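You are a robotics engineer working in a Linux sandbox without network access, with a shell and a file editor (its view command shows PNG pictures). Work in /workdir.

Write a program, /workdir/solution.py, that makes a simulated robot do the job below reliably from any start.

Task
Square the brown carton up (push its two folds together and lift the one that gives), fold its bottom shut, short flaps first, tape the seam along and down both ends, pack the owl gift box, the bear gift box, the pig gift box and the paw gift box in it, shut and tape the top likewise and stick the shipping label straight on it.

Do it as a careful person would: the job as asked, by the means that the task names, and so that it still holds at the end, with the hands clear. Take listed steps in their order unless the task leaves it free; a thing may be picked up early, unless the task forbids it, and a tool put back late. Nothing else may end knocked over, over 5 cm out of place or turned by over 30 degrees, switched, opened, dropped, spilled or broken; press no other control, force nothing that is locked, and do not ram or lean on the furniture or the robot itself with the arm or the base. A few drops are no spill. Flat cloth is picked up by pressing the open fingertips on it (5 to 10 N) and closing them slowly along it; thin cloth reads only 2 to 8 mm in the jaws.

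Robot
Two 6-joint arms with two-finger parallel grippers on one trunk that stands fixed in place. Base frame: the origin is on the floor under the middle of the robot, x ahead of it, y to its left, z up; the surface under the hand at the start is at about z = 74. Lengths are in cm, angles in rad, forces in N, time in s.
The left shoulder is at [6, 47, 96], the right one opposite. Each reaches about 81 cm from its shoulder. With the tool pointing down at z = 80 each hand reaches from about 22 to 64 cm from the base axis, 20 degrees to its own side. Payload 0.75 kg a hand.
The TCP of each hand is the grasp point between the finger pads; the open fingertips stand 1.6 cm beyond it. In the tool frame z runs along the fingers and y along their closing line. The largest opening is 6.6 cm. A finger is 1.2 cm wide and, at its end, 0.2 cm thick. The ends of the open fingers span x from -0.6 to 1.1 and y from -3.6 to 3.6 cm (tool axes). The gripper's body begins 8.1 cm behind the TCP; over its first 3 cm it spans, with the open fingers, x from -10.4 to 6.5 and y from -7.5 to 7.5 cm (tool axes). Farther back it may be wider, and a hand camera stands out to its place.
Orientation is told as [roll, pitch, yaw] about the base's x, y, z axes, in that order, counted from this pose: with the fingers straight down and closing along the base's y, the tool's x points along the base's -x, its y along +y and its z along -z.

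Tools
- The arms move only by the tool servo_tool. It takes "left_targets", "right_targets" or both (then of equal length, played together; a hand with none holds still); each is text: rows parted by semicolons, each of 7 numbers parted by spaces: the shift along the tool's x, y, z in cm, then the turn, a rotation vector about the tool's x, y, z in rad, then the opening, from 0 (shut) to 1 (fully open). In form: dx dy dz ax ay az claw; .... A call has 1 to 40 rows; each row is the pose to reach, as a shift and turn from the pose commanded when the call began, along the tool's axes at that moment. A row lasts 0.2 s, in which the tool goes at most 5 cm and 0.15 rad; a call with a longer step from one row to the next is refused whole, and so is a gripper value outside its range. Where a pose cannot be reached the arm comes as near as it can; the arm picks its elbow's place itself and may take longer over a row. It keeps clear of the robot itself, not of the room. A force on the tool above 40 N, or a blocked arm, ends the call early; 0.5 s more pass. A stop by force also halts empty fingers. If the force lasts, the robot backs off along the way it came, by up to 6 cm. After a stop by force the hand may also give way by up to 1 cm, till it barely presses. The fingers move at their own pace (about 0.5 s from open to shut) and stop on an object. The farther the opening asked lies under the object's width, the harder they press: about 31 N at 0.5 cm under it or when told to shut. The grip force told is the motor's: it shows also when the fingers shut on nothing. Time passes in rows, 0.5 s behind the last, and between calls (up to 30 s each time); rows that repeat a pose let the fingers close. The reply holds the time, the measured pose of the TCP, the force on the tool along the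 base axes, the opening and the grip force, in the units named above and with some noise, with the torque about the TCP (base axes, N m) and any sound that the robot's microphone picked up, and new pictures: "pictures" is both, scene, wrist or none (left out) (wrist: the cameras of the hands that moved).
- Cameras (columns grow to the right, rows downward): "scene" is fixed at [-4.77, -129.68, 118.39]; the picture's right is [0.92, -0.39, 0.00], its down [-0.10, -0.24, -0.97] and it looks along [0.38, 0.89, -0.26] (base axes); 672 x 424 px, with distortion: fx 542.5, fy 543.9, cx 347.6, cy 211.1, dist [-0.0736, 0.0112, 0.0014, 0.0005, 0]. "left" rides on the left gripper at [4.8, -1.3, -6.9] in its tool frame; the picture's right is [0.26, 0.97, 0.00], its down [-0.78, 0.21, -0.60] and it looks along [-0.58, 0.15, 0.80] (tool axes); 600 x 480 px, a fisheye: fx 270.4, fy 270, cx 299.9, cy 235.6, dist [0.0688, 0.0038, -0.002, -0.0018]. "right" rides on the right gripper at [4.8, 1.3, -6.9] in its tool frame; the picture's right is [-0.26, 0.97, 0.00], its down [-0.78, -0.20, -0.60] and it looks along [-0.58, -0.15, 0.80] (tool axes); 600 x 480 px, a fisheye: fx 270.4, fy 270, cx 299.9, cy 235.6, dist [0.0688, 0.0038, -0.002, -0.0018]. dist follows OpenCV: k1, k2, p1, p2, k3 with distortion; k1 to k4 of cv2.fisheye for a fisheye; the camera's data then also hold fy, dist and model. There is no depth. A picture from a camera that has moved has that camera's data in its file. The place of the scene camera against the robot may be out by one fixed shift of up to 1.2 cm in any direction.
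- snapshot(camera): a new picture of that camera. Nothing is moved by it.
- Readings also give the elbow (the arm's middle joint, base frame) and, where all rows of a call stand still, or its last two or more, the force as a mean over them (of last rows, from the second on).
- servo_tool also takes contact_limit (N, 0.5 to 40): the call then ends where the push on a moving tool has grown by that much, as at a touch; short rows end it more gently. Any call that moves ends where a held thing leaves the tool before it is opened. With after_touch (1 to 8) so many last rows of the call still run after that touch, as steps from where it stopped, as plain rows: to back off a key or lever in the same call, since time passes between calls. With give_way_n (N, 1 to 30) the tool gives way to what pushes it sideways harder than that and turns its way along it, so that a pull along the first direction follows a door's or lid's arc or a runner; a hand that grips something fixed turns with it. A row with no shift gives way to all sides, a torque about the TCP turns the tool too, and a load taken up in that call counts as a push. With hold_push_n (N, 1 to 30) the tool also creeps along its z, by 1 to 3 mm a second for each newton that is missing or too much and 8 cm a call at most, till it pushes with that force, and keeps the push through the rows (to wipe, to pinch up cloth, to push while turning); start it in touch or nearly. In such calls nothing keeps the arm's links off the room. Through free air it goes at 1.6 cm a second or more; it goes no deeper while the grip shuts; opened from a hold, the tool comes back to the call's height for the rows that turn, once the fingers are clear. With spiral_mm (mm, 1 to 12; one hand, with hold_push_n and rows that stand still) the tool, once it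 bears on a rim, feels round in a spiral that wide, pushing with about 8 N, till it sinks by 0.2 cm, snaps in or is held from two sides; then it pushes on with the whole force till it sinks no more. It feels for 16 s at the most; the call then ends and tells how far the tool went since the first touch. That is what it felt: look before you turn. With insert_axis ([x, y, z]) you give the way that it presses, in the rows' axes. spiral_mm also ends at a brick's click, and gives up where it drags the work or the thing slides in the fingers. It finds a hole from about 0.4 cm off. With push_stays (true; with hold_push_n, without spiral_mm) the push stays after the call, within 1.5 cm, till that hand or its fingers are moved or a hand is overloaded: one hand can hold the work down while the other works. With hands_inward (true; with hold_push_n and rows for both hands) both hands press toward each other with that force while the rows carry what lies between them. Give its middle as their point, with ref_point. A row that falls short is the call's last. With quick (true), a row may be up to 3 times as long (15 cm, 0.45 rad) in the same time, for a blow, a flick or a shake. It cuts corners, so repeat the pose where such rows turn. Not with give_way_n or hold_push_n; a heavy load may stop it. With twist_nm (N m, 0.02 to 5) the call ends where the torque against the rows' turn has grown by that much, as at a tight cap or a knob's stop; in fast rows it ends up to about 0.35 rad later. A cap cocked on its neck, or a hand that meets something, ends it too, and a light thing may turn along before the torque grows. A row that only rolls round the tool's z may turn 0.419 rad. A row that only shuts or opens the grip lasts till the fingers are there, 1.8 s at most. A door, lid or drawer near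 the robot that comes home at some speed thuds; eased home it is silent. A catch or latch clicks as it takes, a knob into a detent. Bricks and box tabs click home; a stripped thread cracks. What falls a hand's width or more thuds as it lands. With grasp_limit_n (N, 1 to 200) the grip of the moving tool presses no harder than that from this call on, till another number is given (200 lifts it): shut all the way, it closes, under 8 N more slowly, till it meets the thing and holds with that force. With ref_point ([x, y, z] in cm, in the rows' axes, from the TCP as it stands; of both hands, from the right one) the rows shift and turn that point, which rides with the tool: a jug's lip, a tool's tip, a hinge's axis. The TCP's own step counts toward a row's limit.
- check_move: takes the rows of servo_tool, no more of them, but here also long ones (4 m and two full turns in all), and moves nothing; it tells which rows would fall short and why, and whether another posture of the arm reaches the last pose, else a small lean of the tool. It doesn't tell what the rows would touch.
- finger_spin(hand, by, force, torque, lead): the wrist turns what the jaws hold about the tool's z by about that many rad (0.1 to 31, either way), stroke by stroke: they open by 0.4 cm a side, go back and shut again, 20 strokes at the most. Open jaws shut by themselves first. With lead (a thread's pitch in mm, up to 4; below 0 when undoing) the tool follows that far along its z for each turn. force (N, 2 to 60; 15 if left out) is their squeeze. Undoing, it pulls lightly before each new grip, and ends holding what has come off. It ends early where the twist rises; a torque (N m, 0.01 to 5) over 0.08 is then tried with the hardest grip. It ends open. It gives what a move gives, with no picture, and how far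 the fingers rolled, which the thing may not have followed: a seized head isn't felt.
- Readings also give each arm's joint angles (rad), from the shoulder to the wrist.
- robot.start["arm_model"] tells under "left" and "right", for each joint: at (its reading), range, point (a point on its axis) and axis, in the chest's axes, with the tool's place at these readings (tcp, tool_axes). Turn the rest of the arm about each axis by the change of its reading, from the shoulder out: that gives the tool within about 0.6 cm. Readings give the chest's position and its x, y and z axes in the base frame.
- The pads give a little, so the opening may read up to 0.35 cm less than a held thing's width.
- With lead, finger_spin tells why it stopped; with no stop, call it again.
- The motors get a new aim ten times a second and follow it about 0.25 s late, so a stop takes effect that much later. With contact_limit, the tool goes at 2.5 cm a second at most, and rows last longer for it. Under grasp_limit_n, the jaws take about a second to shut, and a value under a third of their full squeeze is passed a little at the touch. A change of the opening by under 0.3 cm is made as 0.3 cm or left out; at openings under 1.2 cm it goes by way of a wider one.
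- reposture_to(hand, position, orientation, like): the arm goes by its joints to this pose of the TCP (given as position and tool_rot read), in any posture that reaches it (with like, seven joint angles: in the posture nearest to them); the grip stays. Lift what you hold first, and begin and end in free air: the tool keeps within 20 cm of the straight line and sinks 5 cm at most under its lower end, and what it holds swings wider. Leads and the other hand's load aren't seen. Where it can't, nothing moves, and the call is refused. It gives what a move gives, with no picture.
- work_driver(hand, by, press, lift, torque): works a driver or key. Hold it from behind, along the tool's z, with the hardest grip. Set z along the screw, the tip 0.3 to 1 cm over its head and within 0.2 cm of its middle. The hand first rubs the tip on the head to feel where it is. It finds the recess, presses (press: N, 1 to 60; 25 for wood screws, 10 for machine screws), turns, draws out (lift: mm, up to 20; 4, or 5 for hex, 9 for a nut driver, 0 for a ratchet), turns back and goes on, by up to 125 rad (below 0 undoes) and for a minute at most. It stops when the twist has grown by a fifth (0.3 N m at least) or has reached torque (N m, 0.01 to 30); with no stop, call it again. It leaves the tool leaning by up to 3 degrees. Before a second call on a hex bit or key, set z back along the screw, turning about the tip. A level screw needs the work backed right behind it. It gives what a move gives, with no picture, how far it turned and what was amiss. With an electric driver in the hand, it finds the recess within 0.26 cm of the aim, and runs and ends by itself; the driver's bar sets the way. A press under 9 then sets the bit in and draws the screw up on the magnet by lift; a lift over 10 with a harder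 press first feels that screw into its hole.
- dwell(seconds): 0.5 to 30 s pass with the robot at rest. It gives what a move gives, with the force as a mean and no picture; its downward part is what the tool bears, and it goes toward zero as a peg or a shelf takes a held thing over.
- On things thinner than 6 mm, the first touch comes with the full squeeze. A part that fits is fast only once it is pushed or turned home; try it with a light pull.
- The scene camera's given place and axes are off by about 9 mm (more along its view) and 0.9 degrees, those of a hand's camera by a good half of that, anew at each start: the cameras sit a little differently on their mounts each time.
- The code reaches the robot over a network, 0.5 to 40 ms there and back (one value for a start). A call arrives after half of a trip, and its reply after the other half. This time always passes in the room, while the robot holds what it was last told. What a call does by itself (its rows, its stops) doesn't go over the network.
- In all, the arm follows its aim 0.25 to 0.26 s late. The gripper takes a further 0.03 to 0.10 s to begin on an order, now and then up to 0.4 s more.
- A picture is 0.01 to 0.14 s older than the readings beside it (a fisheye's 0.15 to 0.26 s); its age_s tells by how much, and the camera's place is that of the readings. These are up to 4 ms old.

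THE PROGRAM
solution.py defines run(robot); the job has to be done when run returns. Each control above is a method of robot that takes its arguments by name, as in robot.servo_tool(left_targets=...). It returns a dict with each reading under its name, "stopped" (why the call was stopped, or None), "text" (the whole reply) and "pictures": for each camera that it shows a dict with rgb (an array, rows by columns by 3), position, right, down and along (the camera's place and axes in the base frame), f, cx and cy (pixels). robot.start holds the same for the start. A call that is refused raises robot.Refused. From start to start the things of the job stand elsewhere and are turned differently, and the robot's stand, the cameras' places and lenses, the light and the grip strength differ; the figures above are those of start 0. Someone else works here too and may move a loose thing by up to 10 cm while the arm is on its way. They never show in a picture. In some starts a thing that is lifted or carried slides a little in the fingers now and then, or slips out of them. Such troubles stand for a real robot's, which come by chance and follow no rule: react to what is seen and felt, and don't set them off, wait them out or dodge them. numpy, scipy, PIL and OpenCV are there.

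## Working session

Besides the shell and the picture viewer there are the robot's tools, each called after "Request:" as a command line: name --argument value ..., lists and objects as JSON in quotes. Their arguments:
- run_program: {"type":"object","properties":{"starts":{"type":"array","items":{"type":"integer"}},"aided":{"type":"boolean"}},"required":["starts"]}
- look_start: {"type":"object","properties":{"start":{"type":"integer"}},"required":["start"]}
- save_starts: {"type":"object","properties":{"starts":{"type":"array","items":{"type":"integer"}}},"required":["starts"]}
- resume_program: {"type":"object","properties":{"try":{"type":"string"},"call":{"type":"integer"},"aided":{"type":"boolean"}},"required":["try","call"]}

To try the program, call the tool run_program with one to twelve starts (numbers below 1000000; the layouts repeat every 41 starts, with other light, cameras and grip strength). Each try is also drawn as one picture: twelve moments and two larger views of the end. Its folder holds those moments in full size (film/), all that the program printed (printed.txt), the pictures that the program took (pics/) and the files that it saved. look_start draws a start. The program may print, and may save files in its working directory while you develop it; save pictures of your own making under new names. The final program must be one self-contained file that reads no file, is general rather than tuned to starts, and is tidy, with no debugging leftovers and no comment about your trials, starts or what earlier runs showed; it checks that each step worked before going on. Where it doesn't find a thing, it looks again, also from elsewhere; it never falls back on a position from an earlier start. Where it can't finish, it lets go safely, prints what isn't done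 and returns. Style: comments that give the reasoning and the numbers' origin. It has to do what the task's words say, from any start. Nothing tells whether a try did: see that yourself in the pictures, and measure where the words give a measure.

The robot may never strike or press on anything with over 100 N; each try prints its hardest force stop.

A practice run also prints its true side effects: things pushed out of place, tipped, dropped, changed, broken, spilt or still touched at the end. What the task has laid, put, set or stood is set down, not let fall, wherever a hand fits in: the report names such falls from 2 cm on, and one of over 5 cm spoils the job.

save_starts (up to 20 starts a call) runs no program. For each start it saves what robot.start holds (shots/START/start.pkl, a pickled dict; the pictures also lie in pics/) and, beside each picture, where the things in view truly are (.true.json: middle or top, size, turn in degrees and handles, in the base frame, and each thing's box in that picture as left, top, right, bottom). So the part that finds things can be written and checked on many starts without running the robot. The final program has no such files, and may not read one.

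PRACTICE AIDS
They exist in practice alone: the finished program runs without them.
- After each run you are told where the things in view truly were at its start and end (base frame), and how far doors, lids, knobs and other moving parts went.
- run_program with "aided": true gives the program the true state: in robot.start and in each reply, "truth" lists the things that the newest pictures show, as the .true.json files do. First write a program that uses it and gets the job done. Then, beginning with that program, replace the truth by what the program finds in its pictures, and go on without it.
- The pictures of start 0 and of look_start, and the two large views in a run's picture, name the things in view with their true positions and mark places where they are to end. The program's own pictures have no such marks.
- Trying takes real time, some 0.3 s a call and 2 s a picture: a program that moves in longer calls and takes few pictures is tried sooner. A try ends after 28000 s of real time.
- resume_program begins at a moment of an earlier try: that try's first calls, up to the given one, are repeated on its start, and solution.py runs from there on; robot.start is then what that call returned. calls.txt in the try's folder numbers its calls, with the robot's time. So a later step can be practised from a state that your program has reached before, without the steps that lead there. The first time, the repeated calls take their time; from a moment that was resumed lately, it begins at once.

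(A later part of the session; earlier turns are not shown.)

```bash
cd /workdir && cat p/70_plans.py
```

```text
# ==== Planning the steps ==========================================================================
# Each planner lists the ways in which a step could be done and returns the one with most room.

PAD = at(z=0.5)  # the pads bear 0.5 cm behind the fingertips; a held thing swivels about that point
ALL_ROUND = range(-180, 180, 45)


def plan_look(scene, hand, beside, target, distance, slope, azimuth=None):
    """A pose from which the hand's camera looks down on a point at about this slope. The point is
    put some 20 degrees from the fingers' line, where the open fingers hide nothing."""
    o = options(azimuth=range(-180, 180, 20), slope=slope - vec(0, 10, 20, 30, -10),
                roll=range(-180, 180, 30), off=(8, 20, 32), far=(1, 0.85, 1.2))
    paths = (at(*target) @ rz(o.azimuth) @ ry(o.slope) @ rx(o.roll) @ at(-distance * o.far)
             @ ry(o.off - 90) @ DOWN @ at(*-CAMERA[hand.side]))
    cost = ((o.slope - slope) / 15) ** 2 + ((o.off - 20) / 20) ** 2 + (4 * (o.far - 1)) ** 2
    cost += norm(posture(hand.side, paths)[0] - posture(hand.side, hand.aim)[0]) / 300
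    if azimuth is not None:
        cost += (wrap(o.azimuth - azimuth) / 25) ** 2
    return scene.best(hand.side, paths, 1, scene.blocks(), o, cost, hand.load.bulk, beside, 3.5)


def plan_tour(scene, side, beside, random):
    """Nine poses that look at the things, in postures as unlike each other as can be."""
    marks = np.array([place(block.pose) for block in scene.blocks()])
    o = options(draw=range(1500))
    targets = 0.7 * random.choice(marks, o.draw.shape) + 0.3 * marks.mean(0)
    azimuth, slope, roll, far = random.uniform((-180, 30, -70, 20), (180, 90, 70, 34), o.draw.T.shape + (4,)).T
    paths = (at(*np.moveaxis(targets, -1, 0)) @ rz(azimuth) @ ry(slope) @ rx(roll) @ at(-far) @ ry(-70)
             @ DOWN @ at(*-CAMERA[side]))
    plans = scene.ranked(side, paths, 1, scene.blocks(), o, beside=beside, enough=5, count=90)
    poses = np.array([plan.path[0] for plan in plans if plan.room > 4])
    expect(len(poses) >= 9, f'the {side} hand has no room to look round')
    joints, chosen = posture(side, poses)[0] / (20, 15, 25, 25, 18, 80), [0]
    while len(chosen) < 9:
        chosen.append(norm(joints[:, None] - joints[chosen]).min(1).argmax())
    return poses[sorted(chosen, key=lambda k: -joints[k, 5])]


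# ---- Gift boxes

def plan_take_gift(scene, name, side, carton=None):
    """Across a side that fits the jaws, at the box's middle, so that it hangs in balance; and, if
    it is to go into a carton, with a grip that gets it there."""
    gift = scene.things[name]
    fits = [a for a, half in ((0, gift.half[1]), (90, gift.half[0])) if 2 * half < JAW - 1]
    o = options(azimuth=[a + turn for a in fits for turn in (0, 180)],
                lean=(-25, -12, 0, 10, 20, 28, 36, 45), tilt=(0, -12, 12),
                along=vec(0, -0.25, 0.25, -0.5, 0.5) * gift.half[0])
    grips = rz(o.azimuth) @ at(o.along) @ pointing(0, o.lean, 0, o.tilt) @ PAD
    cost = ((o.lean - PACKING_LEAN) / 15) ** 2 + (o.tilt / 8) ** 2 + o.along ** 2
    plans = scene.ranked(side, gift.pose @ grips @ at(z=vec(-13, -6, 0)), 1, scene.blocks(name), o, cost,
                         enough=1.2, count=12 if carton else 1)
    if carton:
        plans = [tightened(plan, plan_pack(scene, carton, name, side, inv(gift.pose) @ plan.path[-1]).room)
                 for plan in plans]
    return min(plans, key=lambda plan: plan.cost)


def plan_lift(scene, hand):
    """Straight up, or first aside if the box lies under the label or a flap."""
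    o = options(aside=(0, 2, 4), azimuth=ALL_ROUND)
    aside = o.aside * vec(0.5, 1, 1, 1, 1)
    paths = at(aside * cos(o.azimuth), aside * sin(o.azimuth), vec(0.8, 1.2, 3, 5, 8)) @ hand.aim
    return scene.best(hand.side, paths, hand.width / JAW, scene.blocks(), o, o.aside / 10, hand.load.bulk, enough=1)


def plan_park_gift(scene, gift, side, grip, needed, packer):
    """To a free place that the other steps don't need, within easy reach of the hand that packs.
    The other hand may also choose a needed place, from which the box is then moved on."""
    radius = norm(gift.half[:2])
    spots = lattice(range(22, 64, 2), range(-50, 44, 2), [TABLE + gift.half[2]])
    there = balls(spots[:, None], radius)
    free = np.array([scene.gaps(there, scene.blocks()).min(1), scene.inside_edge(spots) - radius + 1,
                     gap_between(there, needed)])
    crowded, outside, in_the_way = np.maximum(5 - free, 0) ** 2 / 2 + 99 * (free < 1)
    reach = norm(spots[:, None, :2] - [SHOULDER[side][:2], SHOULDER[packer][:2]])
    costs = (crowded + outside + np.minimum(in_the_way, 999 if side == packer else 4)
             + (np.maximum(np.abs(reach - 46).max(1) - 8, 0) / 3) ** 2 + norm(spots - place(gift.pose)) / 30)
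    o = options(spot=np.argsort(costs)[:300], turn=range(0, 360, 20))
    k = o.spot.astype(int)
    paths = at(spots[k, 0], spots[k, 1], spots[k, 2] + vec(7, 0)) @ rz(o.turn) @ grip
    plans = scene.ranked(side, paths, 1, scene.blocks(), o,
                         costs[k] + np.abs(wrap(o.turn - yaw(gift.pose))) / 200, enough=3, count=400)

    def later(plan):
        taking = plan_take_gift(scene.without(gift=gift.but(pose=plan.path[-1] @ inv(grip))), 'gift', packer)
        yield tightened(taking, 6 * taking.room, 3)

    return cheapest([(plan.cost, plan) for plan in plans], later)[0]


# The order of packing, and for each box how far from the seam it goes and on top of which. The
# short flaps have to swing far into the carton to stay shut, so the boxes go in two stacks across
# its middle, where those flaps leave 6 cm free. The two lower ones go first, since the hand's camera
# would not pass a finished stack.
SLOTS = {'owl': (-3.2, None), 'pig': (5.0, None), 'paw': (4.8, 'pig'), 'bear': (-3.2, 'owl')}
PACKING_LEAN = 28  # lifts the hand's bracket over the rim, and still keeps its camera off the boxes


def slot(name):
    """The box's middle in the carton's frame."""
    y, below = SLOTS[name]
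    return vec(0, y, BOARD - WALL + GIFT_SIZES[name][2] / 2 + (GIFT_SIZES[below][2] if below else 0))


def plan_pack(scene, carton, name, side, grip):
    """Down near the middle, out to the slot below the rim but above the other boxes, and down.

    The box may come down a little tilted; it then stands on an edge and settles when let go.
    """
    half, (_, y, z) = vec(*GIFT_SIZES[name]) / 2, slot(name)
    o = options(turn=range(-90, 181, 90 if half[0] == half[1] else 180),
                pitch=(0, -6, 6, -14, 14), tilt=(0, -8, 8))
    attitude = rz(o.turn) @ rx(o.tilt) @ ry(o.pitch)
    heights = z - half[2] + np.abs(attitude[..., 2, :3]) @ half + vec(19, 9, 5.5, 0)
    paths = carton.pose @ at(0, y * vec(0.3, 0.5, 1, 1), heights) @ attitude @ grip
    packed = [Block(carton.pose @ at(*slot(other)) @ rz(90), vec(*GIFT_SIZES[other]) / 2, 1)
              for other in itertools.takewhile(name.__ne__, SLOTS)]
    blocks = scene.blocks('carton', *SLOTS) + worked_on(carton.blocks(), 0.1) + packed
    return scene.best(side, paths, 0.92, blocks, o, (o.pitch / 10) ** 2 + (o.tilt / 10) ** 2, enough=1.5)


# ---- Squaring up

def plan_stroke(scene, carton, goal, handles, claw=0):
    """Fingertips that are pressed on the carton at these handles slide it over the table."""
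    o = options(azimuth=(0, -45, -90), lean=(0, 15, 30, 42), roll=ALL_ROUND)
    track, blocks = blend(carton.pose, goal, vec(0, 0, 0.33, 0.67, 1, 1)), scene.blocks('carton')
    hands = at(z=vec(5, 0, 0, 0, 0, 5)) @ pointing(o.azimuth, o.lean, o.roll)
    plans = [scene.ranked(side, track @ at(*handle) @ hands, claw, blocks, o,
                          (o.lean / 40) ** 2 + np.abs(o.roll) / 400, count=20) for side, handle in handles.items()]
    *left, right = best_pair(*plans) if LEFT in handles else plans[0][:1]
    sweep = moved(track, carton.bulk)
    gaps = scene.gaps(sweep, blocks)[:, len(FIXED) + 2:]
    spare = (gaps - np.minimum(gaps[0], 1.5)).min(initial=0)
    return [*left, tightened(right, 2 + 2 * spare)._replace(swept=np.concatenate([right.swept, sweep], 1))]


def plan_drag(scene, carton, goal):
    """The strokes that get it there. The flat carton turns as it likes under one hand, so two press
    on the ends of the wall that it lies on. The right one may first have to fetch it nearer."""
    if goal is carton:
        return []
    if isinstance(carton, Carton):
        return [plan_stroke(scene, carton, goal.pose, {RIGHT: (0, 0, 0.3)}, 1)]  # astride the tape
    both = {LEFT: (0, 9, 0.7), RIGHT: (0, -10, 1.1)}
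    ways = [[plan_stroke(scene, carton, goal.pose, both)]]
    for share in (0.6, 1) * bool(least_room(ways[0][0]) < 1):
        nearer = Flat(at(*share * (goal.middle - carton.middle)) @ carton.pose)
        ways.append([plan_stroke(scene, carton, nearer.pose, {RIGHT: (0, -WIDTH, 1.2)}),
                     plan_stroke(scene, nearer, goal.pose, both)])
    return min(ways, key=lambda way: sum(plan.cost + 1 for plan in itertools.chain(*way)))


def on_arc(angle):
    """Where the right fold is, in the flat carton's frame, when the short walls have risen so."""
    return at(0, -LENGTH - 2 * WIDTH * cos(angle), BOARD / 2 + 2 * WIDTH * sin(angle))


OVERBEND = 133  # creases spring back by some 45 degrees, and the walls' go no further than 135


def hardest_squeeze(flat):
    """The right arm stops as blocked once a push bends its first joint by about 7 degrees."""
    lever = abs(apply(inv(flat.pose), [SHOULDER[RIGHT]])[0, 0])
    return min(625 / lever, 15)


def plan_square(scene, flat, risen=Flat.ANGLE):
    """The ends of shut fingers against the two folds, leaning so that nothing else touches them.
    A flat pad would bear on both layers and hold them shut."""
    o = options(x=(0, -2.5, 2.5), lean=(35, 40, 46), swing=(0, -20, 20, -40, 40), roll=(90, -90))
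    cost = (o.x / 3) ** 2 + (o.swing / 30) ** 2
    blocks = scene.blocks('carton')
    wall = Block(flat.pose @ at(0, LENGTH) @ rx(5) @ at(z=WIDTH), vec(DEPTH, 0.2, WIDTH), 5)
    paths = (flat.pose @ at(o.x, LENGTH + vec(2.2, 2.2, 0.3, 5, 12), vec(8, 0, 0, 6, 17))
             @ pointing(o.swing - 90, o.lean, o.roll))
    left = scene.best(LEFT, paths, 0, blocks + [wall], o, cost + ((o.lean - 42) / 15) ** 2)
    way = np.concatenate([at(0, -LENGTH - 2 * WIDTH - 2.2, vec(8, 0)), at(0, -2.2) @ on_arc(vec(risen)),
                          on_arc(np.linspace(risen, OVERBEND, 6))])
    paths = flat.pose @ at(o.x) @ way @ pointing(o.swing + 90, o.lean, o.roll)
    cost += ((o.lean - 35) / 15) ** 2 + ((o.x - left.choice.x) / 3) ** 2 + max(14 - hardest_squeeze(flat), 0) ** 2
    right = scene.best(RIGHT, paths, 0, blocks, o, cost)
    # Overbent, the left wall leans far out, and the carton may have slid 2 cm that way.
    leaning = flat.pose @ at(0, LENGTH + 2) @ rx(90 - OVERBEND) @ at(z=WIDTH)
    sweep = moved(leaning, filling((DEPTH, 0.2, WIDTH), 0.8))
    return tightened(left, scene.gaps(sweep, blocks).min()), right


def plan_stand(scene, tube, goal):
    """The upper bottom flap is pinched close to its crease, where it hardly bends. The carton is
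    tipped onto its top flaps and turned, just clear of the table."""
    o = options(roll=(0, 180), lean=(0, -10, 10, -20, 20), short=(0.8, 2.2), turn=(0, 180), lift=(3, 9))
    grip = at(0, WIDTH + BOARD / 2, o.short) @ pointing(0, o.lean, o.roll)
    slanted = at(0, WIDTH + BOARD / 2, o.short) @ pointing(0, o.lean, o.roll, -10)  # clears the bench
    middle = tube.pose @ at(z=-WALL / 2)
    share, tipped = vec(0, 0.05, 0.15, 0.4, 0.7, 1, 1), vec(90, 60, 30, 0, 0, 0, 0)
    x, y, _ = (place(middle) + np.outer(share, place(goal.pose) - place(middle))).T
    z = (TABLE + (WIDTH + BOARD) * sin(tipped) + (goal.height - WALL / 2) * cos(tipped)
         + o.lift * vec(1, 1, 1, 1, 1, 1, 0))
    track = (at(x, y, z) @ rz(yaw(middle) + share * wrap(yaw(goal.pose) + o.turn - yaw(middle)))
             @ rx(tipped) @ at(z=WALL / 2))
    paths = chain(tube.pose @ at(0, vec(0.5, 0), vec(11, 0)) @ slanted, track @ grip, at(z=9.5) @ track[:, -1:] @ grip)
    cost = (o.lean / 15) ** 2 + o.short / 2 + o.lift / 20
    blocks = scene.blocks('carton')
    frames = chain(np.tile(tube.pose, (1, 2, 1, 1)), track, track[:, -1:])
    sweeps = moved(track, tube.bulk)
    cost = cost[:, 0] + np.maximum(2 - scene.gaps(sweeps, blocks).min((1, 2)), 0) ** 2
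    flap = Block(frames @ tube.parts[3].pose @ at(z=-1.5), tube.parts[3].half, 9)
    return scene.best(RIGHT, paths, 0.9, blocks + [flap], o, cost)


# ---- Flaps

def flap_way(flap, other, angle):
    """A fingertip's way from above and beside a flap round its crease, in the crease's frame. It
    goes nearer to the crease as the flap turns in, not to run off it.

    If the two flaps stand unlike, pushing both would shove the carton aside. Then the one that is
    further in goes first, and pins the carton down for the other."""
    if angle < 0:
        stages = np.linspace(max(flap, other), angle, 4)
    elif min(flap, other) > 45 or abs(flap - other) < 15:
        stages = np.linspace(min(flap, other, 50), angle, 4)
    else:
        stages = (min(flap, 50), 90, 90, angle) if flap > other else (flap, flap, 90, angle)
    angles = np.interp(np.linspace(0, 3, 10), range(4), stages)
    radii = np.interp(angles * np.sign(angle), (-45, 0, 45, 90, 130), (7, 6.3, 6.3, 5.3, 4.8))
    ends = vec(FLAP, radii[0]) * sin(angles[0])
    beside = ends.min() - 2.7 if angle > 0 else ends.max() + 2.9
    above = max(FLAP * cos(flap) + 3, FLAP * cos(other) + 3, 7)
    return at(np.r_[beside, beside, radii * sin(angles)], 0,
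              np.r_[above, radii[0] * cos(angles[0]), radii * cos(angles)])


def plan_bend(scene, carton, pair, angle):
    """The hands push opposite flaps along one line, so that the light carton stays where it is.
    Pushes that are 2 cm out of line are enough to shear it flat."""
    # Past 90 degrees a finger that leans more would bear on the rim.
    lean = 10 if angle < 0 else 42 if angle <= 90 else 0
    o = options(lean=lean + vec(0, -12, 8), tilt=(0, -15, 15, -28, 28, -40, 40), roll=ALL_ROUND)
    cost = ((o.lean - lean) / 15) ** 2 + (o.tilt / 35) ** 2 + (o.roll % 90) / 200
    # A flap that is bent outward bears with its edge on the finger, 1.7 cm behind the tip.
    hands = at(0, 1.7 * sin(o.tilt) * (angle < 0)) @ pointing(0, o.lean, o.roll, o.tilt)
    panels = [block for i, block in enumerate(carton.blocks()) if i not in pair]
    blocks = scene.blocks('carton') + worked_on(panels, 3)
    creases = carton.pose @ carton.but(skew=0).creases  # a flap that is led askew may catch on the rim
    leftness = norm(place(creases) - SHOULDER[RIGHT]) - norm(place(creases) - SHOULDER[LEFT])
    pair = sorted(pair, key=lambda flap: -leftness[flap])

    def plans(aside):
        return best_pair(*(
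            scene.ranked(side, creases[flaps[0]] @ at(0, aside * MIRROR[side]) @ flap_way(*carton.flaps[flaps], angle)
                         @ hands, 0, blocks, o, cost + aside ** 2 / 6, enough=1.5, count=30)
< truncated lines 255-328 >
...(home.pose @ at(*Gun.HUB)) - hub, wrap(yaw(home.pose) - yaw(gun.pose))
    o = options(shift=(1, 0.5, 0), out=(0, 8), turn=(turn, turn / 2, 0, -35, 35), rolling=list({0, wanted}),
                x=(2.5, -2.5), lean=vec(0, -20, 20, -40, 40) - 30 * gun.pose[2, 0],
                tilt=(0, -15, 15, -30, 30), roll=(0, 180))
    level = at(*hub) @ rz(yaw(gun.pose))
    track = (at((way[0] * o.shift + o.out) * share, way[1] * o.shift * share) @ level
             @ rz(o.turn * share) @ rx(o.rolling * share) @ inv(level) @ gun.pose)
    rims = np.vstack([Gun.rims[:, 0], Gun.plate[:, 0], Gun.ROLLER + lattice([0], [-1.25], (-2.4, 2.4))])
    lowest = apply(track, rims)[..., 2].min(-1)
    track = at(z=lowest[:, :1] - lowest) @ track
    paths = track @ at(o.x) @ rx(o.tilt * (1 - share) - rolled) @ pointing(0, o.lean, o.roll) @ PAD
    paths = chain(paths[:, :1] @ at(z=-9), paths, at(z=1.5) @ paths[:, -1:] @ at(z=-7))
    scene = scene.without('gun')
    scene.bare = np.maximum(scene.bare, 1.5 + scene.bare / 5)  # it has to be fetched, whatever lies near
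    gaps = np.delete(scene.gaps(moved(track, Gun.bulk), scene.blocks()), 1, -1)
    cost = ((norm(way) * (1 - o.shift) + o.out) / 5 + (wrap(turn - o.turn) / 35) ** 2
            + 20 * (o.rolling != wanted) + np.abs(o.lean) / 30 + (o.tilt / 12) ** 2 - o.x / 5)
    cost = cost[:, 0] + 10 * np.maximum(np.minimum(gaps[:, :1], 0) - gaps, 0).max((1, 2))
    frames = chain(track[:, :1], track, track[:, -1:])
    head = [part._replace(pose=frames @ part.pose) for part in Gun.parts[1:]]
    return scene.best(RIGHT, paths, 0.9, scene.blocks() + head, o, cost, enough=1.5)


# The roller's way: x, z, the gun's tilt, and the push along x and z. The roller's radius is 1.25,
# and the gun gives by 0.5 in the fingers. Tape sticks under about 4 N and takes as much to unwind.
# The roller goes wide of both corners, because it would catch in the step between the flaps and
# the wall; the tape is drawn taut over them. It comes down 2.5 cm inside the edge, not to be
# pressed off it, and stops short of the middle of the walls, where the other seam's tape ends.
# On the far wall the gun gives more, which takes 2 N off the push.
ON_WALL, ON_TOP, TAPE_DOWN = LENGTH + BOARD + 0.75, BOARD / 2 + 0.75, -3.9
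TAPE_START = vec((-15, -1, -30, 0, 0), (-ON_WALL - 2, TAPE_DOWN, -40, 0, 0),
                 (-ON_WALL - 0.5, TAPE_DOWN, -40, 1, 0), (-ON_WALL, TAPE_DOWN, -40, 5.5, 0))
TAPE_UP = vec((-ON_WALL, -2.8, -38, 5.5, 4), (-ON_WALL, 0.2, -33, 5.5, 5), (-12.3, 1.5, -29, 3, 5),
              (-11.3, 2.2, -24, 2, 3), (-9.4, 1.6, -15, 2, -1), (-8.8, ON_TOP, -8, 2, -12),
              (-3, ON_TOP, 0, 2, -13))
TAPE_ON = vec((5, ON_TOP, 15, 2, -13), (10, ON_TOP, 35, 2, -12), (12, ON_TOP, 40, 1, -9),
              (13, 1.4, 43, 0, -4), (14.3, 0.9, 47, 0, 0), (14.3, -1.7, 52, 0, 0),
              (ON_WALL, -1.7, 57, -7.5, 0), (ON_WALL, TAPE_DOWN, 62, -7.5, -1))
TAPE_CUT = vec(*[(ON_WALL, TAPE_DOWN, tilt, -4, 0) for tilt in (48, 40, 32, 24)])
TAPE_OFF = vec((17, TAPE_DOWN, 35, 0, 0), (16, 5, 10, 0, 0))


def plan_hold(scene, carton):
    """The left hand's two holds: open, with a finger on each long flap and its camera looking
    along the seam; and, once the tape holds the flaps, shut and beside the gun's way."""
    shut = carton.with_flaps(range(4), 90)
    blocks = scene.blocks('carton', 'gun') + worked_on(shut.blocks(), 5)
    o = options(azimuth=(150, 160, 170, 180), lean=(28, 35, 42, 48))
    paths = carton.pose @ at(6, 0, vec(10, 0.3)) @ pointing(o.azimuth, o.lean)
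    both = scene.best(LEFT, paths, 1, blocks, o, ((o.azimuth - 170) / 25) ** 2 + ((o.lean - 35) / 15) ** 2)
    o = options(azimuth=(95, 110, 125, 140), lean=(40, 47), x=(1, 3))
    paths = carton.pose @ at(o.x, -5.8, vec(5, 0.4)) @ pointing(o.azimuth, o.lean)
    return both, scene.best(LEFT, paths, 0, blocks, o, ((o.azimuth - 110) / 25) ** 2 + o.x / 5 - o.lean / 50 + 1)


def plan_tape(scene, carton, grip, holds):
    halves = np.vstack([TAPE_START, TAPE_UP]), np.vstack([TAPE_ON, TAPE_CUT, TAPE_OFF])
    path = carton.pose @ gun_at(*np.vstack(halves).T[:3]) @ grip
    beside = np.repeat([hold.swept[-1] for hold in holds], [len(half) for half in halves], 0)
    return scene.best(RIGHT, path[None], 0.3, scene.blocks('carton', 'gun'), options(only=[0]),
                      load=moved(inv(grip), Gun.bulk), beside=beside, enough=1.5)


# ---- Turning over

def plan_steady(scene, carton):
    """The left fingertips on the taped end, to pin the carton while the right ones push in."""
    o = options(azimuth=range(140, 260, 20), lean=(10, 20, 30, 40), x=(1, 3))
    paths = carton.pose @ at(o.x, 5.5, vec(8, 0.4)) @ pointing(o.azimuth, o.lean)
    return scene.best(LEFT, paths, 0, scene.blocks('carton'), o, (o.lean / 40) ** 2 + o.x / 5)


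def plan_turn_over(scene, carton, goal):
    """A shut carton offers only one grip: the side edge of a long flap at its open end. One finger
    nudges the short flap in to get behind it. The carton is rolled over about the seam with that
    flap passing over the top. The hand then points upward, which the table doesn't allow, so the
    carton is set on its far edge and laid down while the flap swivels in the fingers."""
    o = options(pitch=(28, 34), level=(2, 8), high=(20, 23), late=(0, 1), flap=(1, -1))
    half = carton.height / 2
    start = carton.pose @ at(z=-half)

    def grip(pitch, out=0.0):
        return (at(1.8 - LENGTH - out, o.flap * (WIDTH + BOARD / 2), 3.7 - half)
                @ pointing(0, 90 - pitch) @ PAD)

    tilts = (o.pitch + o.level) * vec(1, 0.75, 0.5, 0.25, 0)
    landing = (goal.pose @ at(LENGTH + 0.2, 0, -goal.height) @ ry(tilts)
               @ at(-LENGTH - 0.2, 0, half + BOARD / 2) @ rx(180))
    rolled = np.linspace(0, 1, 9)
    share = np.where(o.late, rolled ** 2, rolled)
    first, last = place(start) + 8 * Z, place(landing[:, :1]) + 4 * Z
    x, y, z = np.moveaxis(first + share[..., None] * (last - first), -1, 0)
    z = z + (TABLE + o.high - z) * sin(180 * rolled)
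    track = (at(x, y, z) @ rz(yaw(start) + share * wrap(yaw(goal.pose) - yaw(start)))
             @ ry(tilts[:, :1] * np.maximum(2 * rolled - 1, 0)) @ rx(180 * o.flap * rolled))
    paths = chain(start @ at(z=vec(10, 0, 0)) @ grip(o.pitch, vec(5, 4, 0)), track @ grip(o.pitch),
                  landing @ grip(tilts - o.level),
                  at(z=vec(0, 10)) @ landing[:, -1:] @ grip(-o.level, 5))
    blocks = scene.blocks('carton')
    gaps = scene.gaps(moved(track, balls(carton.bulk[:, :3] + half * Z, 2.5)), blocks, bare=-1)
    cost = (o.pitch - 28) / 10 + (o.high - 20) / 20 + o.level / 20 + (o.flap < 0)
    cost = cost[:, 0] + np.maximum(2.5 - gaps.min((1, 2)), 0) ** 2
    return scene.best(RIGHT, paths, 0.5, blocks, o, cost)


# ---- The label

LABEL_BITE = 1.6  # of the 2.4 cm that overhang the feeder


def plan_take_label(scene, feeder):
    """By the faces of its free end, with the hand as level as its bulk allows; then back and up."""
    o = options(roll=(90, -90), askew=(0, -10, 10, -20, 20, -30, 30), lean=(70, 62))
    paths = (feeder.pose @ at(LABEL_BITE) @ rz(o.askew)
             @ at(vec(-6, -3.5, 0, -2, -5, -6), 0, vec(5, -0.2, -0.2, 0.2, 2, 14))
             @ pointing(0, o.lean, o.roll))
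    return scene.best(LEFT, paths, 0.5, scene.blocks('feeder'), o,
                      (o.askew / 15) ** 2 + (70 - o.lean) / 8)


def label_grip(taken):
    """The hand in the label's frame. The label takes the fingers' slope, and droops 13 degrees."""
    return at(LABEL_BITE) @ ry(-13) @ rz(taken.askew) @ pointing(0, 90, taken.roll)


def label_spot(carton, choice):
    """Along the seam on one half of the top, as the leaflet shows."""
    return carton.pose @ at(0, choice.half, BOARD / 2) @ rz(choice.turn) @ at(-Label.HALF[0])


def plan_lay_label(scene, carton, grip):
    """Straight down; the far end touches first, too lightly to stick, and slides into place."""
    o = options(half=(3.5, -3.5), turn=(0, 180), lean=(65, 58))
    (x, y, _), fingers = place(grip), grip[:3, 2]
    paths = (label_spot(carton, o) @ at(x, y) @ rz(atan2(fingers[1], fingers[0]))
             @ at(vec(-0.5, 0, -3, -5, -8), 0, vec(10, 0.6, 0.6, 1.3, 7))
             @ pointing(0, o.lean, -90 * np.sign(grip[2, 1])))
    blocks = scene.blocks('carton') + worked_on(carton.blocks(), 9)
    return scene.best(LEFT, paths, 0.2, blocks, o, (65 - o.lean) / 10)


def plan_pat(scene, label, spots, beside=NOTHING):
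    """The right fingertips come down on these spots of the label, counted from its middle."""
    o = options(azimuth=range(-90, 91, 30), lean=(10, 25), roll=(0, 180))
    points = apply(label.pose @ at(Label.HALF[0]), [(*spots[0], 9), *((*spot, 0.2) for spot in spots)])
    blocks = scene.blocks('carton', 'label') + worked_on(scene.things['carton'].blocks(), 9)
    return scene.best(RIGHT, at(*points.T) @ pointing(o.azimuth, o.lean, o.roll), 0, blocks, o, o.lean / 50,
                      beside=beside, enough=1.5)


# ---- Where each step is done

SHORT_FOLD, LONG_FOLD = 145, 90  # a crease that is held for 20 s keeps 0.6 of its bend
EASED, SPREAD = -20, -45  # flaps that stand so are out of a hand's way, or of a loaded one's
SPLAY, SPLAYED = {EASED: -35, SPREAD: -72}, (EASED, EASED, SPREAD, SPREAD)


def cheapest(candidates, planner):
    """Of (cost, value) pairs, the value for which the planner's plans add least, with these."""
    lowest, choice = np.inf, None
    for cost, value in sorted(candidates, key=lambda candidate: candidate[0]):
        plans, more = [], iter(planner(value))
        while cost < lowest - 0.3:
            plan = next(more, None)
            if plan is None:
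                lowest, choice = cost, (value, plans)
            else:
                plans.append(plan)
                cost += plan.cost
    expect(choice, 'there is no room for the carton on the table')
    return choice


def carton_spots(scene, carton, xs, ys, azimuths, inside):
    """Places where the carton stands clear, with its middle at least `inside` the table's edge."""
    for x, y, azimuth in lattice(xs, ys, azimuths):
        spot = carton.standing(x, y, azimuth)
        room = scene.gaps(moved(spot.pose, spot.bulk), scene.blocks('carton')).min()
        margin = scene.inside_edge(place(spot.pose)) - inside
        if room > 1 and margin > 0:
            yield max(4 - room, 0) ** 2 / 3 + max(4 - margin, 0) ** 2 / 8, spot


def spots_near(scene, carton, xs, ys, turns, bother):
    x, y, _ = place(carton.pose)
    for cost, spot in carton_spots(scene, carton, x + vec(*xs), y + vec(*ys), yaw(carton.pose) + vec(*turns), 7):
        yield cost + bother + apart(spot.pose, carton.pose)[0] / 8, spot


def taping_plans(scene, carton):
    holds = plan_hold(scene, carton)
    yield from holds
    for hang in (GUN_HANG - 5, GUN_STOP):
        yield plan_tape(scene, carton, gun_grip(hang), holds)


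def upright_at(carton, flaps):
    return Carton(None, flaps, floored=True).put_at(carton)


def choose_taping_spot(scene):
    """The gun gets round both ends only if the seam runs from the far right to the near left."""
    def plans(carton):
        yield from taping_plans(scene, upright_at(carton, SPLAYED))
        shut = carton.with_flaps(range(4), 90)
        x, y, _ = place(carton.pose)
        yield plan_turn_over(scene, shut, upright_at(carton, SPLAYED).standing(x, y + 6, 105))
        yield plan_steady(scene, shut)
        yield from taping_plans(scene, carton)
        for end in (carton.with_flaps(LONG, EASED), upright_at(carton, SPLAYED)):
            yield from plan_bend(scene, end.with_flaps(SHORT, 90), LONG, LONG_FOLD)

    spots = carton_spots(scene, Carton(None), range(32, 49, 2), range(-26, -3, 2), (127, 135, 143, 151), 7.5)
    return cheapest([(cost + (norm(place(spot.pose) - SHOULDER[RIGHT]) / 4 - 11.3) ** 2 / 4, spot)
                     for cost, spot in spots], plans)


def choose_folding_spot(scene, taping):
    """For the short flaps the left hand points straight down, so the taping spot may be too far."""
    def plans(carton):
        for end in (carton.with_flaps(LONG, EASED), upright_at(carton, SPLAYED)):
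            yield from plan_bend(scene, end, SHORT, SHORT_FOLD)
            if carton is not taping:
                yield plan_slide(scene, end.with_flaps(SHORT, 90), end.put_at(taping))
        yield from plan_bend(scene, carton, SHORT, 90)
        yield from plan_bend(scene, carton.with_flaps(SHORT, 58), LONG, SPLAY[EASED])

    nearby = spots_near(scene, taping, range(-8, 5, 2), range(0, 15, 2), (0, -15, -30), 3)
    return cheapest([(0, taping), *nearby], plans)


def packing_plans(scene, carton, side):
    for name in ('paw', 'pig', 'owl', 'bear'):
        yield plan_pack(scene, carton, name, side, pointing(0, PACKING_LEAN) @ PAD)


def choose_packing_spot(scene, taping, side=LEFT):
    """Near enough to the left arm, and where the right one can set the carton down and fetch it."""
    def plans(carton):
        yield from packing_plans(scene, carton, side)
        yield plan_turn_over(scene, taping.with_flaps(range(4), 90), carton)
        yield plan_slide(scene, carton.with_flaps(range(4), 0), carton, LEFT)
        yield plan_slide(scene, carton, upright_at(taping, SPLAYED))
        for pair in (LONG, SHORT):
            yield from plan_bend(scene, carton.with_flaps(pair, 0), pair, SPLAY[SPLAYED[pair[0]]])

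    return cheapest(carton_spots(scene, upright_at(taping, SPLAYED), range(28, 47, 2), range(-18, 13, 2),
                                 (85, 95, 105, 115, 125, 135), 5.5), plans)


def choose_squaring_spot(scene, flat, folding):
    """Where the carton lies, or else the nearest place with room for both hands at its folds."""
    def plans(spot):
        yield from plan_square(scene, spot)
        yield plan_stand(scene, raised(Flat(spot.pose @ at(0, 2)), 90), folding)
        if spot is not flat:
            yield from itertools.chain(*plan_drag(scene, flat, spot))

    spots = [(0, flat)]
    for x, y, turn in lattice(range(-15, 10, 3), range(-12, 19, 3), range(-36, 37, 12)):
        pose = at(x, y) @ flat.pose @ Flat.MIDDLE @ rz(turn) @ inv(Flat.MIDDLE)
        ends = apply(pose @ Flat.MIDDLE, [(0, -LENGTH - WIDTH - 3, 0), (0, LENGTH + WIDTH + 3, 0)])
        if scene.inside_edge(ends).min() > 7:
            spots.append((6 + np.hypot(x, y) / 8 + abs(turn) / 12, Flat(pose)))
    return cheapest(spots, plans)


def choose_labelling_spot(scene, carton):
    """Where the carton stands, or else the nearest place that leaves the way to the feeder free."""
    def plans(spot):
        there = scene.without(carton=spot)
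        yield (taken := plan_take_label(there, scene.things['feeder']))
        yield plan_lay_label(there, spot, label_grip(taken.choice))
        if spot is not carton:
            yield from itertools.chain(*plan_drag(scene, carton, spot))

    return cheapest([(0, carton), *spots_near(scene, carton, range(-8, 5, 2), range(-16, 9, 2), [0], 8)], plans)
```

```bash
cd /workdir && sed -n 253,330p p/70_plans.py
```

```text
            scene.ranked(side, creases[flaps[0]] @ at(0, aside * MIRROR[side]) @ flap_way(*carton.flaps[flaps], angle)
                         @ hands, 0, blocks, o, cost + aside ** 2 / 6, enough=1.5, count=30)
            for side, flaps in zip(SIDES, (pair, pair[::-1]))))

    best = plans(0)
    for aside in (2, -2):
        if total_cost(best) > aside ** 2 / 3 + 0.5:
            best = min(best, plans(aside), key=total_cost)
    return best


def plan_slide(scene, carton, goal, side=RIGHT, beside=NOTHING):
    """One flap is pinched down to its crease, and the carton is led over the table by it."""
    standing = [i for i in range(4) if abs(carton.flaps[i]) < 62]
    expect(standing, 'no flap stands up to lead the carton by')
    o = options(flap=standing, roll=(90, -90), tilt=(0, -15, 15), short=(0.8, 2.5))
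    flap = o.flap.astype(int)
    share = vec(0, 0, 0.25, 0.5, 0.75, 1, 1)
    track = (at(*np.outer(place(goal.pose) - place(carton.pose), share)) @ carton.pose
             @ rz(share * wrap(yaw(goal.pose) - yaw(carton.pose), 180)))
    creases = track @ carton.creases[flap] @ ry(carton.flaps[flap])
    paths = creases @ at(z=o.short + vec(10, 0, 0, 0, 0, 0, 10)) @ pointing(0, 0, o.roll, o.tilt)
    cost = (o.tilt / 20) ** 2 + o.short / 2 + (carton.flaps[flap] / 40) ** 2
    edge = Block(creases @ at(z=FLAP / 2 - 1.5), vec(0.2, WIDTH, FLAP / 2), 9)
    return scene.best(side, paths, 0.6, scene.blocks('carton') + [edge], o, cost, beside=beside)


# ---- Taping

# The nose-heavy gun may swivel in the fingers until its handle rests against the palm. So the
# hand takes it leaning most of that way, and the carton is taped where both leans are in reach.
GUN_HANG, GUN_STOP = 43, 60


def gun_grip(hang):
    """The hand in the gun's frame: at the front of the handle, which is nearest to its balance,
    and with the camera toward the nose, so that the handle has room to swivel up."""
    return at(4.85) @ pointing(0, hang, 180) @ PAD


def gun_at(x, z, tilt):
    """The gun in the carton's frame, with its roller at x and z and its handle `tilt` ahead. It is
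    aimed beside the seam by what the arm gives sideways under the push."""
    return at(x, -0.3, z) @ ry(90 + tilt) @ rx(-90) @ at(*-Gun.ROLLER)


def plan_take_gun(scene, gun):
    """The wrist's end stop may be in the way; a grip a little askew just turns the gun."""
    o = options(askew=(0, -4, 4, -8, 8, -12, 12), hang=GUN_HANG - vec(0, 7, 14))
    paths = gun.pose @ at(4.85, 0, vec(13, 5, 0)) @ rz(o.askew) @ at(-4.85) @ gun_grip(o.hang)
    scene = scene.without('gun')
    scene.bare = np.maximum(scene.bare, 3)  # there is no other grip, whatever lies near
    return scene.best(RIGHT, paths, 0.8, scene.blocks(), o,
                      (o.askew / 10) ** 2 + ((o.hang - GUN_HANG) / 12) ** 2, enough=1)


def plan_put_gun(home, first_grip, grip):
    """Nose first; then the handle is lowered, and swivels back in the fingers. The gun is turned a
    little if the wrist would come too near straight on that way. Returns its pose and the hand's."""
    turns, share, nose = np.arange(-12, 13, 2), np.linspace(1, 0, 7), at(24.3, 0, -Gun.HEIGHT)
    swivel = max(to_steps(first_grip @ inv(grip))[4], 0)
    spots = home.pose @ at(4.85) @ rz(turns) @ at(-4.85)
    paths = spots[:, None] @ nose @ ry(share * swivel) @ inv(nose) @ blend(first_grip, grip, share)
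    paths = chain(at(z=5) @ paths[:, :1], paths)
    best = np.argmin(shortfall(joint_room(*posture(RIGHT, paths)).min(1), 1.5) + (turns / 12) ** 2)
    return spots[best], paths[best]


def plan_right_gun(scene, gun, home):
    """A fallen gun is led over the table by its handle, as far toward its place as the arm can.
    One that stands is rolled until it tips onto its proper side; one on the wrong side, until it
    stands. Where there is no room to roll it, it is only fetched."""
    rolled = 90 * round(atan2(gun.pose[2, 1], gun.pose[2, 2]) / 90)
    wanted = {0: 0, 90: -48, -90: 48}.get(rolled, 82)
    share, hub = np.linspace(0, 1, 6), place(gun.pose @ at(*Gun.HUB))
    way, turn = place(home.pose @ at(*Gun.HUB)) - hub, wrap(yaw(home.pose) - yaw(gun.pose))
    o = options(shift=(1, 0.5, 0), out=(0, 8), turn=(turn, turn / 2, 0, -35, 35), rolling=list({0, wanted}),
                x=(2.5, -2.5), lean=vec(0, -20, 20, -40, 40) - 30 * gun.pose[2, 0],
```

```bash
cd /workdir && cat p/40_rig.py
```

```text
# ==== Driving the arms ============================================================================
# The joints are springs with friction. Each is sent further than it is meant to go: by what its
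# friction holds back, by what it sags, and by what a wanted push or a load bends it. The figures
# come from comparing commands with readings, in free air and pressing on the table.

FRICTION = vec(0.2, 0.63, 0.4, 0.3, 0.3, 0.3)
SAG = vec(0, 0.23, 0.11, 0, 0, 0)
STIFFNESS = vec(6000, 24000, 22000, 7800, 3700, 1040)  # N cm for each radian
JAW = 6.6
REST = {side: at(30, -38 * MIRROR[side], 106) @ pointing(20 * MIRROR[side], 0) for side in SIDES}

# A waypoint with the force that the hand is to exert there.
Push = namedtuple('Push', 'pose force')
# What a hand carries, in the hand's frame; `contact` is the point with which it pushes.
Load = namedtuple('Load', 'bulk grip weight balance contact', defaults=[NOTHING, None, 0.0, 0 * Z, 0 * Z])


class Hand:
    """One hand: where it is meant to be (`aim`), was sent (`sent`) and is (`now`)."""

    def __init__(self, side, reply):
        self.side, self.load, self.faults = side, Load(), np.zeros(9)
        self.read(reply)
        self.claw = min(self.width / JAW, 1.0)
        self.halt()

    def read(self, reply):
        roll, pitch, turn = np.degrees(reply[self.side + '_tool_rot'])
        self.reading = at(*reply[self.side + '_position']) @ rz(turn) @ ry(pitch) @ rx(roll) @ DOWN @ TIP
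        self.now = truly(self.side, self.reading, self.faults)
        self.width = reply[self.side + '_width']

    def correct(self, faults):
        self.faults = self.faults + faults
        now = truly(self.side, self.reading, self.faults)
        self.aim, self.now = now @ inv(self.now) @ self.aim, now

    def halt(self):
        self.aim, self.sent = self.now, self.reading
        self.force, self.drag = 0 * Z, SAG / FRICTION

    @property
    def miss(self):
        return place((self.now - self.aim) @ at(*self.load.contact))

    def hold(self, thing, grip):
        self.load = Load(moved(inv(grip), thing.bulk), grip, thing.WEIGHT,
                         *apply(inv(grip), [thing.BALANCE, thing.CONTACT]))

    def trim(self, share):
        """Rows count from the robot's last command, which is never told. A hand that rests off
        its aim in free air shows that this lies elsewhere than thought."""
        self.sent = self.sent @ blend(at(), inv(self.aim) @ self.now, share)

    def bulk(self):
        return arm_bulk(self.side, posture(self.side, self.now)[0], self.claw, self.load.bulk)

    def commands(self, poses, forces):
        """What to send so that the hand passes through these poses with these forces."""
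        joints = posture(self.side, at(*-self.faults[6:]) @ [self.aim, *poses])[0]
        drags = []
        for step in wrap(np.diff(joints, axis=0)):
            self.drag = np.clip(self.drag + step / 0.23, -1, 1)
            drags.append(self.drag)
        joints = joints[1:]
        points = [self.load.contact, self.load.balance]
        nudged = tip_at(self.side, joints[:, None] + np.degrees(1e-4) * np.eye(6))
        levers = (apply(nudged, points) - apply(tip_at(self.side, joints), points)[:, None]) / 1e-4
        torques = np.einsum('njk,nk->nj', levers[:, :, 0], forces)
        torques += levers[:, :, 1, 2] * self.load.weight
        joints = joints - self.faults[:6] + FRICTION * drags - SAG + np.degrees(torques / STIFFNESS)
        return tip_at(self.side, np.clip(joints, JOINT_LOW, JOINT_HIGH))


class Rig:
    def __init__(self, robot, scene):
        self.robot, self.scene = robot, scene
        self.hands = {side: Hand(side, robot.start) for side in SIDES}
        self.left, self.right = self.hands.values()
        self.heard = ''
        self.random = np.random.default_rng(0)

    def take(self, reply):
        for hand in self.hands.values():
            hand.read(reply)
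        self.heard += str(reply.get('heard', ''))
        return reply

    def wait(self, seconds):
        calls = int(np.ceil(seconds / 30))
        for _ in range(calls):
            self.take(self.robot.dwell(seconds=max(seconds / calls, 0.5)))

    def send(self, commands, **limits):
        """Plays poses row by row. Tells whether a touch that was asked for ended them early."""
        for first in range(0, len(next(iter(commands.values()))), 40):
            rows = {}
            for side, poses in commands.items():
                hand, poses = self.hands[side], poses[first:first + 40]
                steps = to_steps(TIP @ inv(hand.sent) @ poses @ inv(TIP))
                rows[side + '_targets'] = '; '.join(
                    ' '.join('%.4f' % v for v in (*s[:3], *np.radians(s[3:]), hand.claw))
                    for s in steps)
                hand.sent = poses[-1]
            reply = self.take(self.robot.servo_tool(**rows, **limits))
            why = reply['stopped'] or next((key for key in reply if 'out of reach' in key), None)
            if why:
                touched = 'contact_limit' in limits and 'as much as was asked' in why
                for side in SIDES:
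                    if side in commands or side + ' hand' in why:
                        self.hands[side].halt()
                expect(touched, why)
                return True
        return False

    def move(self, ways, speed=8.0, stay=0, **limits):
        """Takes the hands straight from waypoint to waypoint, in step with each other.

        `ways` gives each hand its poses or pushes. A row lasts 0.2 s; in it a hand turns at most
        6.5 degrees and its push changes by at most 1.5 N, which bends the arm by up to 1.3 cm.
        """
        keys = {side: [Push(self.hands[side].aim, self.hands[side].force)]
                + [key if isinstance(key, Push) else Push(key, 0 * Z) for key in way]
                for side, way in ways.items()}
        poses, forces = ({side: [] for side in ways} for _ in range(2))
        for k in range(1, max(map(len, keys.values()))):
            legs = {side: (way[min(k, len(way)) - 1], way[min(k, len(way) - 1)])
                    for side, way in keys.items()}
            rows = max(max(*np.divide(apart(a.pose, b.pose), (0.2 * speed, min(0.7 * speed, 6.5))),
                           norm(b.force - a.force) / 1.5, 1) for a, b in legs.values())
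            shares = np.linspace(0, 1, int(np.ceil(rows)) + 1)[1:]
            for side, (a, b) in legs.items():
                poses[side] += list(blend(a.pose, b.pose, shares))
                forces[side] += list(a.force + np.outer(shares, b.force - a.force))
        commands = {}
        for side in ways:
            hand = self.hands[side]
            commands[side] = hand.commands(poses[side] + poses[side][-1:] * stay,
                                           np.array(forces[side] + forces[side][-1:] * stay))
            hand.aim, hand.force = keys[side][-1]
        # A trim, or friction that changes sides, may make a step too long for one row.
        legs = {side: list(zip([self.hands[side].sent, *way], way)) for side, way in commands.items()}
        rows = np.max([[np.divide(apart(*leg), (4.5, 8)) for leg in way] for way in legs.values()], (0, 2))
        return self.send({side: np.concatenate([blend(*leg, np.linspace(0, 1, int(n) + 2)[1:])
                                                for leg, n in zip(way, rows)])
                          for side, way in legs.items()}, **limits)

    def glide(self, ways, speed=8.0):
        """A move that ends in free air, where the hands can be trimmed."""
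        self.move(ways, speed)
        for side in ways:
            hand = self.hands[side]
            if not near(hand.aim, hand.now, 1.5, 6):
                hand.trim(1)
                self.move({side: [hand.aim]})
            hand.trim(0.6)

    def grip(self, side, claw, force=200):
        """Opens or shuts the fingers and tells the width at which they stand."""
        hand = self.hands[side]
        hand.claw = claw
        self.move({side: [Push(hand.aim, hand.force)]}, stay=3 if force == 200 else 7,
                  grasp_limit_n=force)
        return hand.width

    def press(self, side, pose, force, within=2.0):
        """Presses on a surface that is thought to lie at `pose`, and tells where it does lie.

        The arm is a spring, so the force is right only once the aim is where the hand is held.
        """
        hand, along, found = self.hands[side], force / norm(force), pose
        self.move({side: [Push(pose, hand.force if hand.force.any() else 0.3 * force), Push(pose, force)]}, 5)
        for _ in range(3):
            sunk = hand.miss @ along
            found = at(*sunk * along) @ found
            expect(apart(found, pose)[0] < within, f'the {side} hand met no surface where expected')
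            self.move({side: [Push(found, force)]})
            if abs(hand.miss @ along) < 0.2:
                break
        return found

    def travel(self, side, goal, claw=None):
        """Takes a hand to a pose in free air, round whatever is in the way."""
        hand = self.hands[side]
        if claw is None or hand.load.grip is not None:
            claw = hand.claw
        route = self.route(hand, goal, max(claw, hand.claw))
        hand.claw, poses = claw, []
        for first, last in zip(route, route[1:]):
            probe = tip_at(side, np.linspace(first, last, 21))
            rows = max(20 * np.max(np.transpose(apart(probe[:-1], probe[1:])) / (3.4, 6.3)),
                       np.abs(last - first).max() / 10)
            poses += list(tip_at(side, np.linspace(first, last, int(rows) + 2)[1:]))
        self.glide({side: poses}, 18)

    def route(self, hand, goal, claw):
        """Postures between which the joints can run evenly with 3 cm to spare, or near the two
        ends with as much as there is. Ways round are drawn at random, mostly with the arm raised."""
        side, load = hand.side, hand.load.bulk
        ends, span = posture(side, np.array([hand.aim, goal]))
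        expect(joint_room(ends[1], span[1]) > -0.3, f'a pose is out of the {side} arm\'s reach')
        least_joint_room = min(*joint_room(ends, span), 3) - 0.5
        blocks, beside = self.scene.blocks(), self.hands[OTHER[side]].bulk()
        end_bulk = arm_bulk(side, ends, claw, load)

        def gaps(bulk):
            return np.concatenate([self.scene.gaps(bulk, blocks, bare=-1), gap_to_itself(bulk, load)[..., None] + 2,
                                   gap_between(bulk, beside)[..., None] - 1], -1)

        def spare_at(joints):
            bulk, needed = arm_bulk(side, joints, claw, load), 3.0
            for end in end_bulk:
                gone = norm(bulk[..., :3] - end[:, :3]).max(-1, keepdims=True)
                needed = np.minimum(needed, gaps(end) + 0.15 * gone - 0.7)
            outward = apply(rz(-MIRROR[side] * joints[..., 0]) @ at(*-SHOULDER[side]) @ links(side, joints)[2], [0 * Z])
            return np.minimum(gaps(bulk) - needed, outward[..., 0] - 6).min(-1)

        def spare(routes, samples):
            return spare_at(np.linspace(routes[:, :-1], routes[:, 1:], samples)).min((0, 2))

        def low_route():
            """The even way, with each pose raised or lowered to be low, free and near the one before."""
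            heights = np.arange(-40, 25, 2)
            joints, span = posture(side, at(z=heights) @ tip_at(side, np.linspace(*ends, 36))[1:-1, None])
            lack = np.maximum(least_joint_room - joint_room(joints, span), -spare_at(joints))
            routes, sums = ends[None, :1], 0
            for stage, costs in zip([*joints, ends[1:]], [*heights + 60 * np.maximum(lack + 1, 0) ** 2, 0]):
                totals = sums + norm(stage[:, None] - routes[:, -1]) ** 2 / 6
                routes, sums = np.hstack([routes[totals.argmin(1)], stage[:, None]]), totals.min(1) + costs
            return routes[0]

        # A load is carried low, so that it doesn't fall far if it slips.
        if hand.load.weight and spare((route := low_route())[None], 4)[0] > -1.2:
            return route
        if spare(ends[None], 60)[0] >= 0:
            return ends
        nearest, most = None, -np.inf
        for spread in np.linspace(0.5, 2, 10):
            shares = np.sort(np.clip(self.random.uniform(-0.4, 1.4, (30, 2, 6)), 0, 1), 1)
            vias = ends[0] + shares * (ends[1] - ends[0])
            vias += spread * self.random.normal((0, -14, -6, 0, 0, 0), (6, 12, 14, 8, 12, 8), vias.shape)
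            routes = np.insert(np.clip(vias, JOINT_LOW + 6, JOINT_HIGH - 6), [0, 2], ends, axis=1)
            lengths = norm(np.diff(routes, axis=1) * (2, 2, 1.5, 1, 1, 0.7)).sum(1)
            rough = spare(routes, 8)
            for i in np.argsort(lengths - 1000 * np.minimum(rough, 0))[:3]:
                fine = spare(routes[[i]], 40)[0]
                if fine >= 0:
                    return routes[i]
                if fine > most:
                    nearest, most = routes[i], fine
        expect(most > -1.5, f'the {side} hand finds no free way')
        return nearest

    def back_off(self, side):
        """Out of whatever a hand was doing: back along its fingers, and up."""
        hand = self.hands[side]
        if hand.now[2, 3] < TABLE + 28:
            back = hand.now @ at(z=-5)
            self.move({side: [hand.now, back, at(z=8) @ back]}, 5)

    def rests(self, side):
        return near(self.hands[side].aim, REST[side], 3, 10)

    def rest(self, *sides):
        for side in sides:
            if not self.rests(side):
                self.travel(side, REST[side], 1.0)
```

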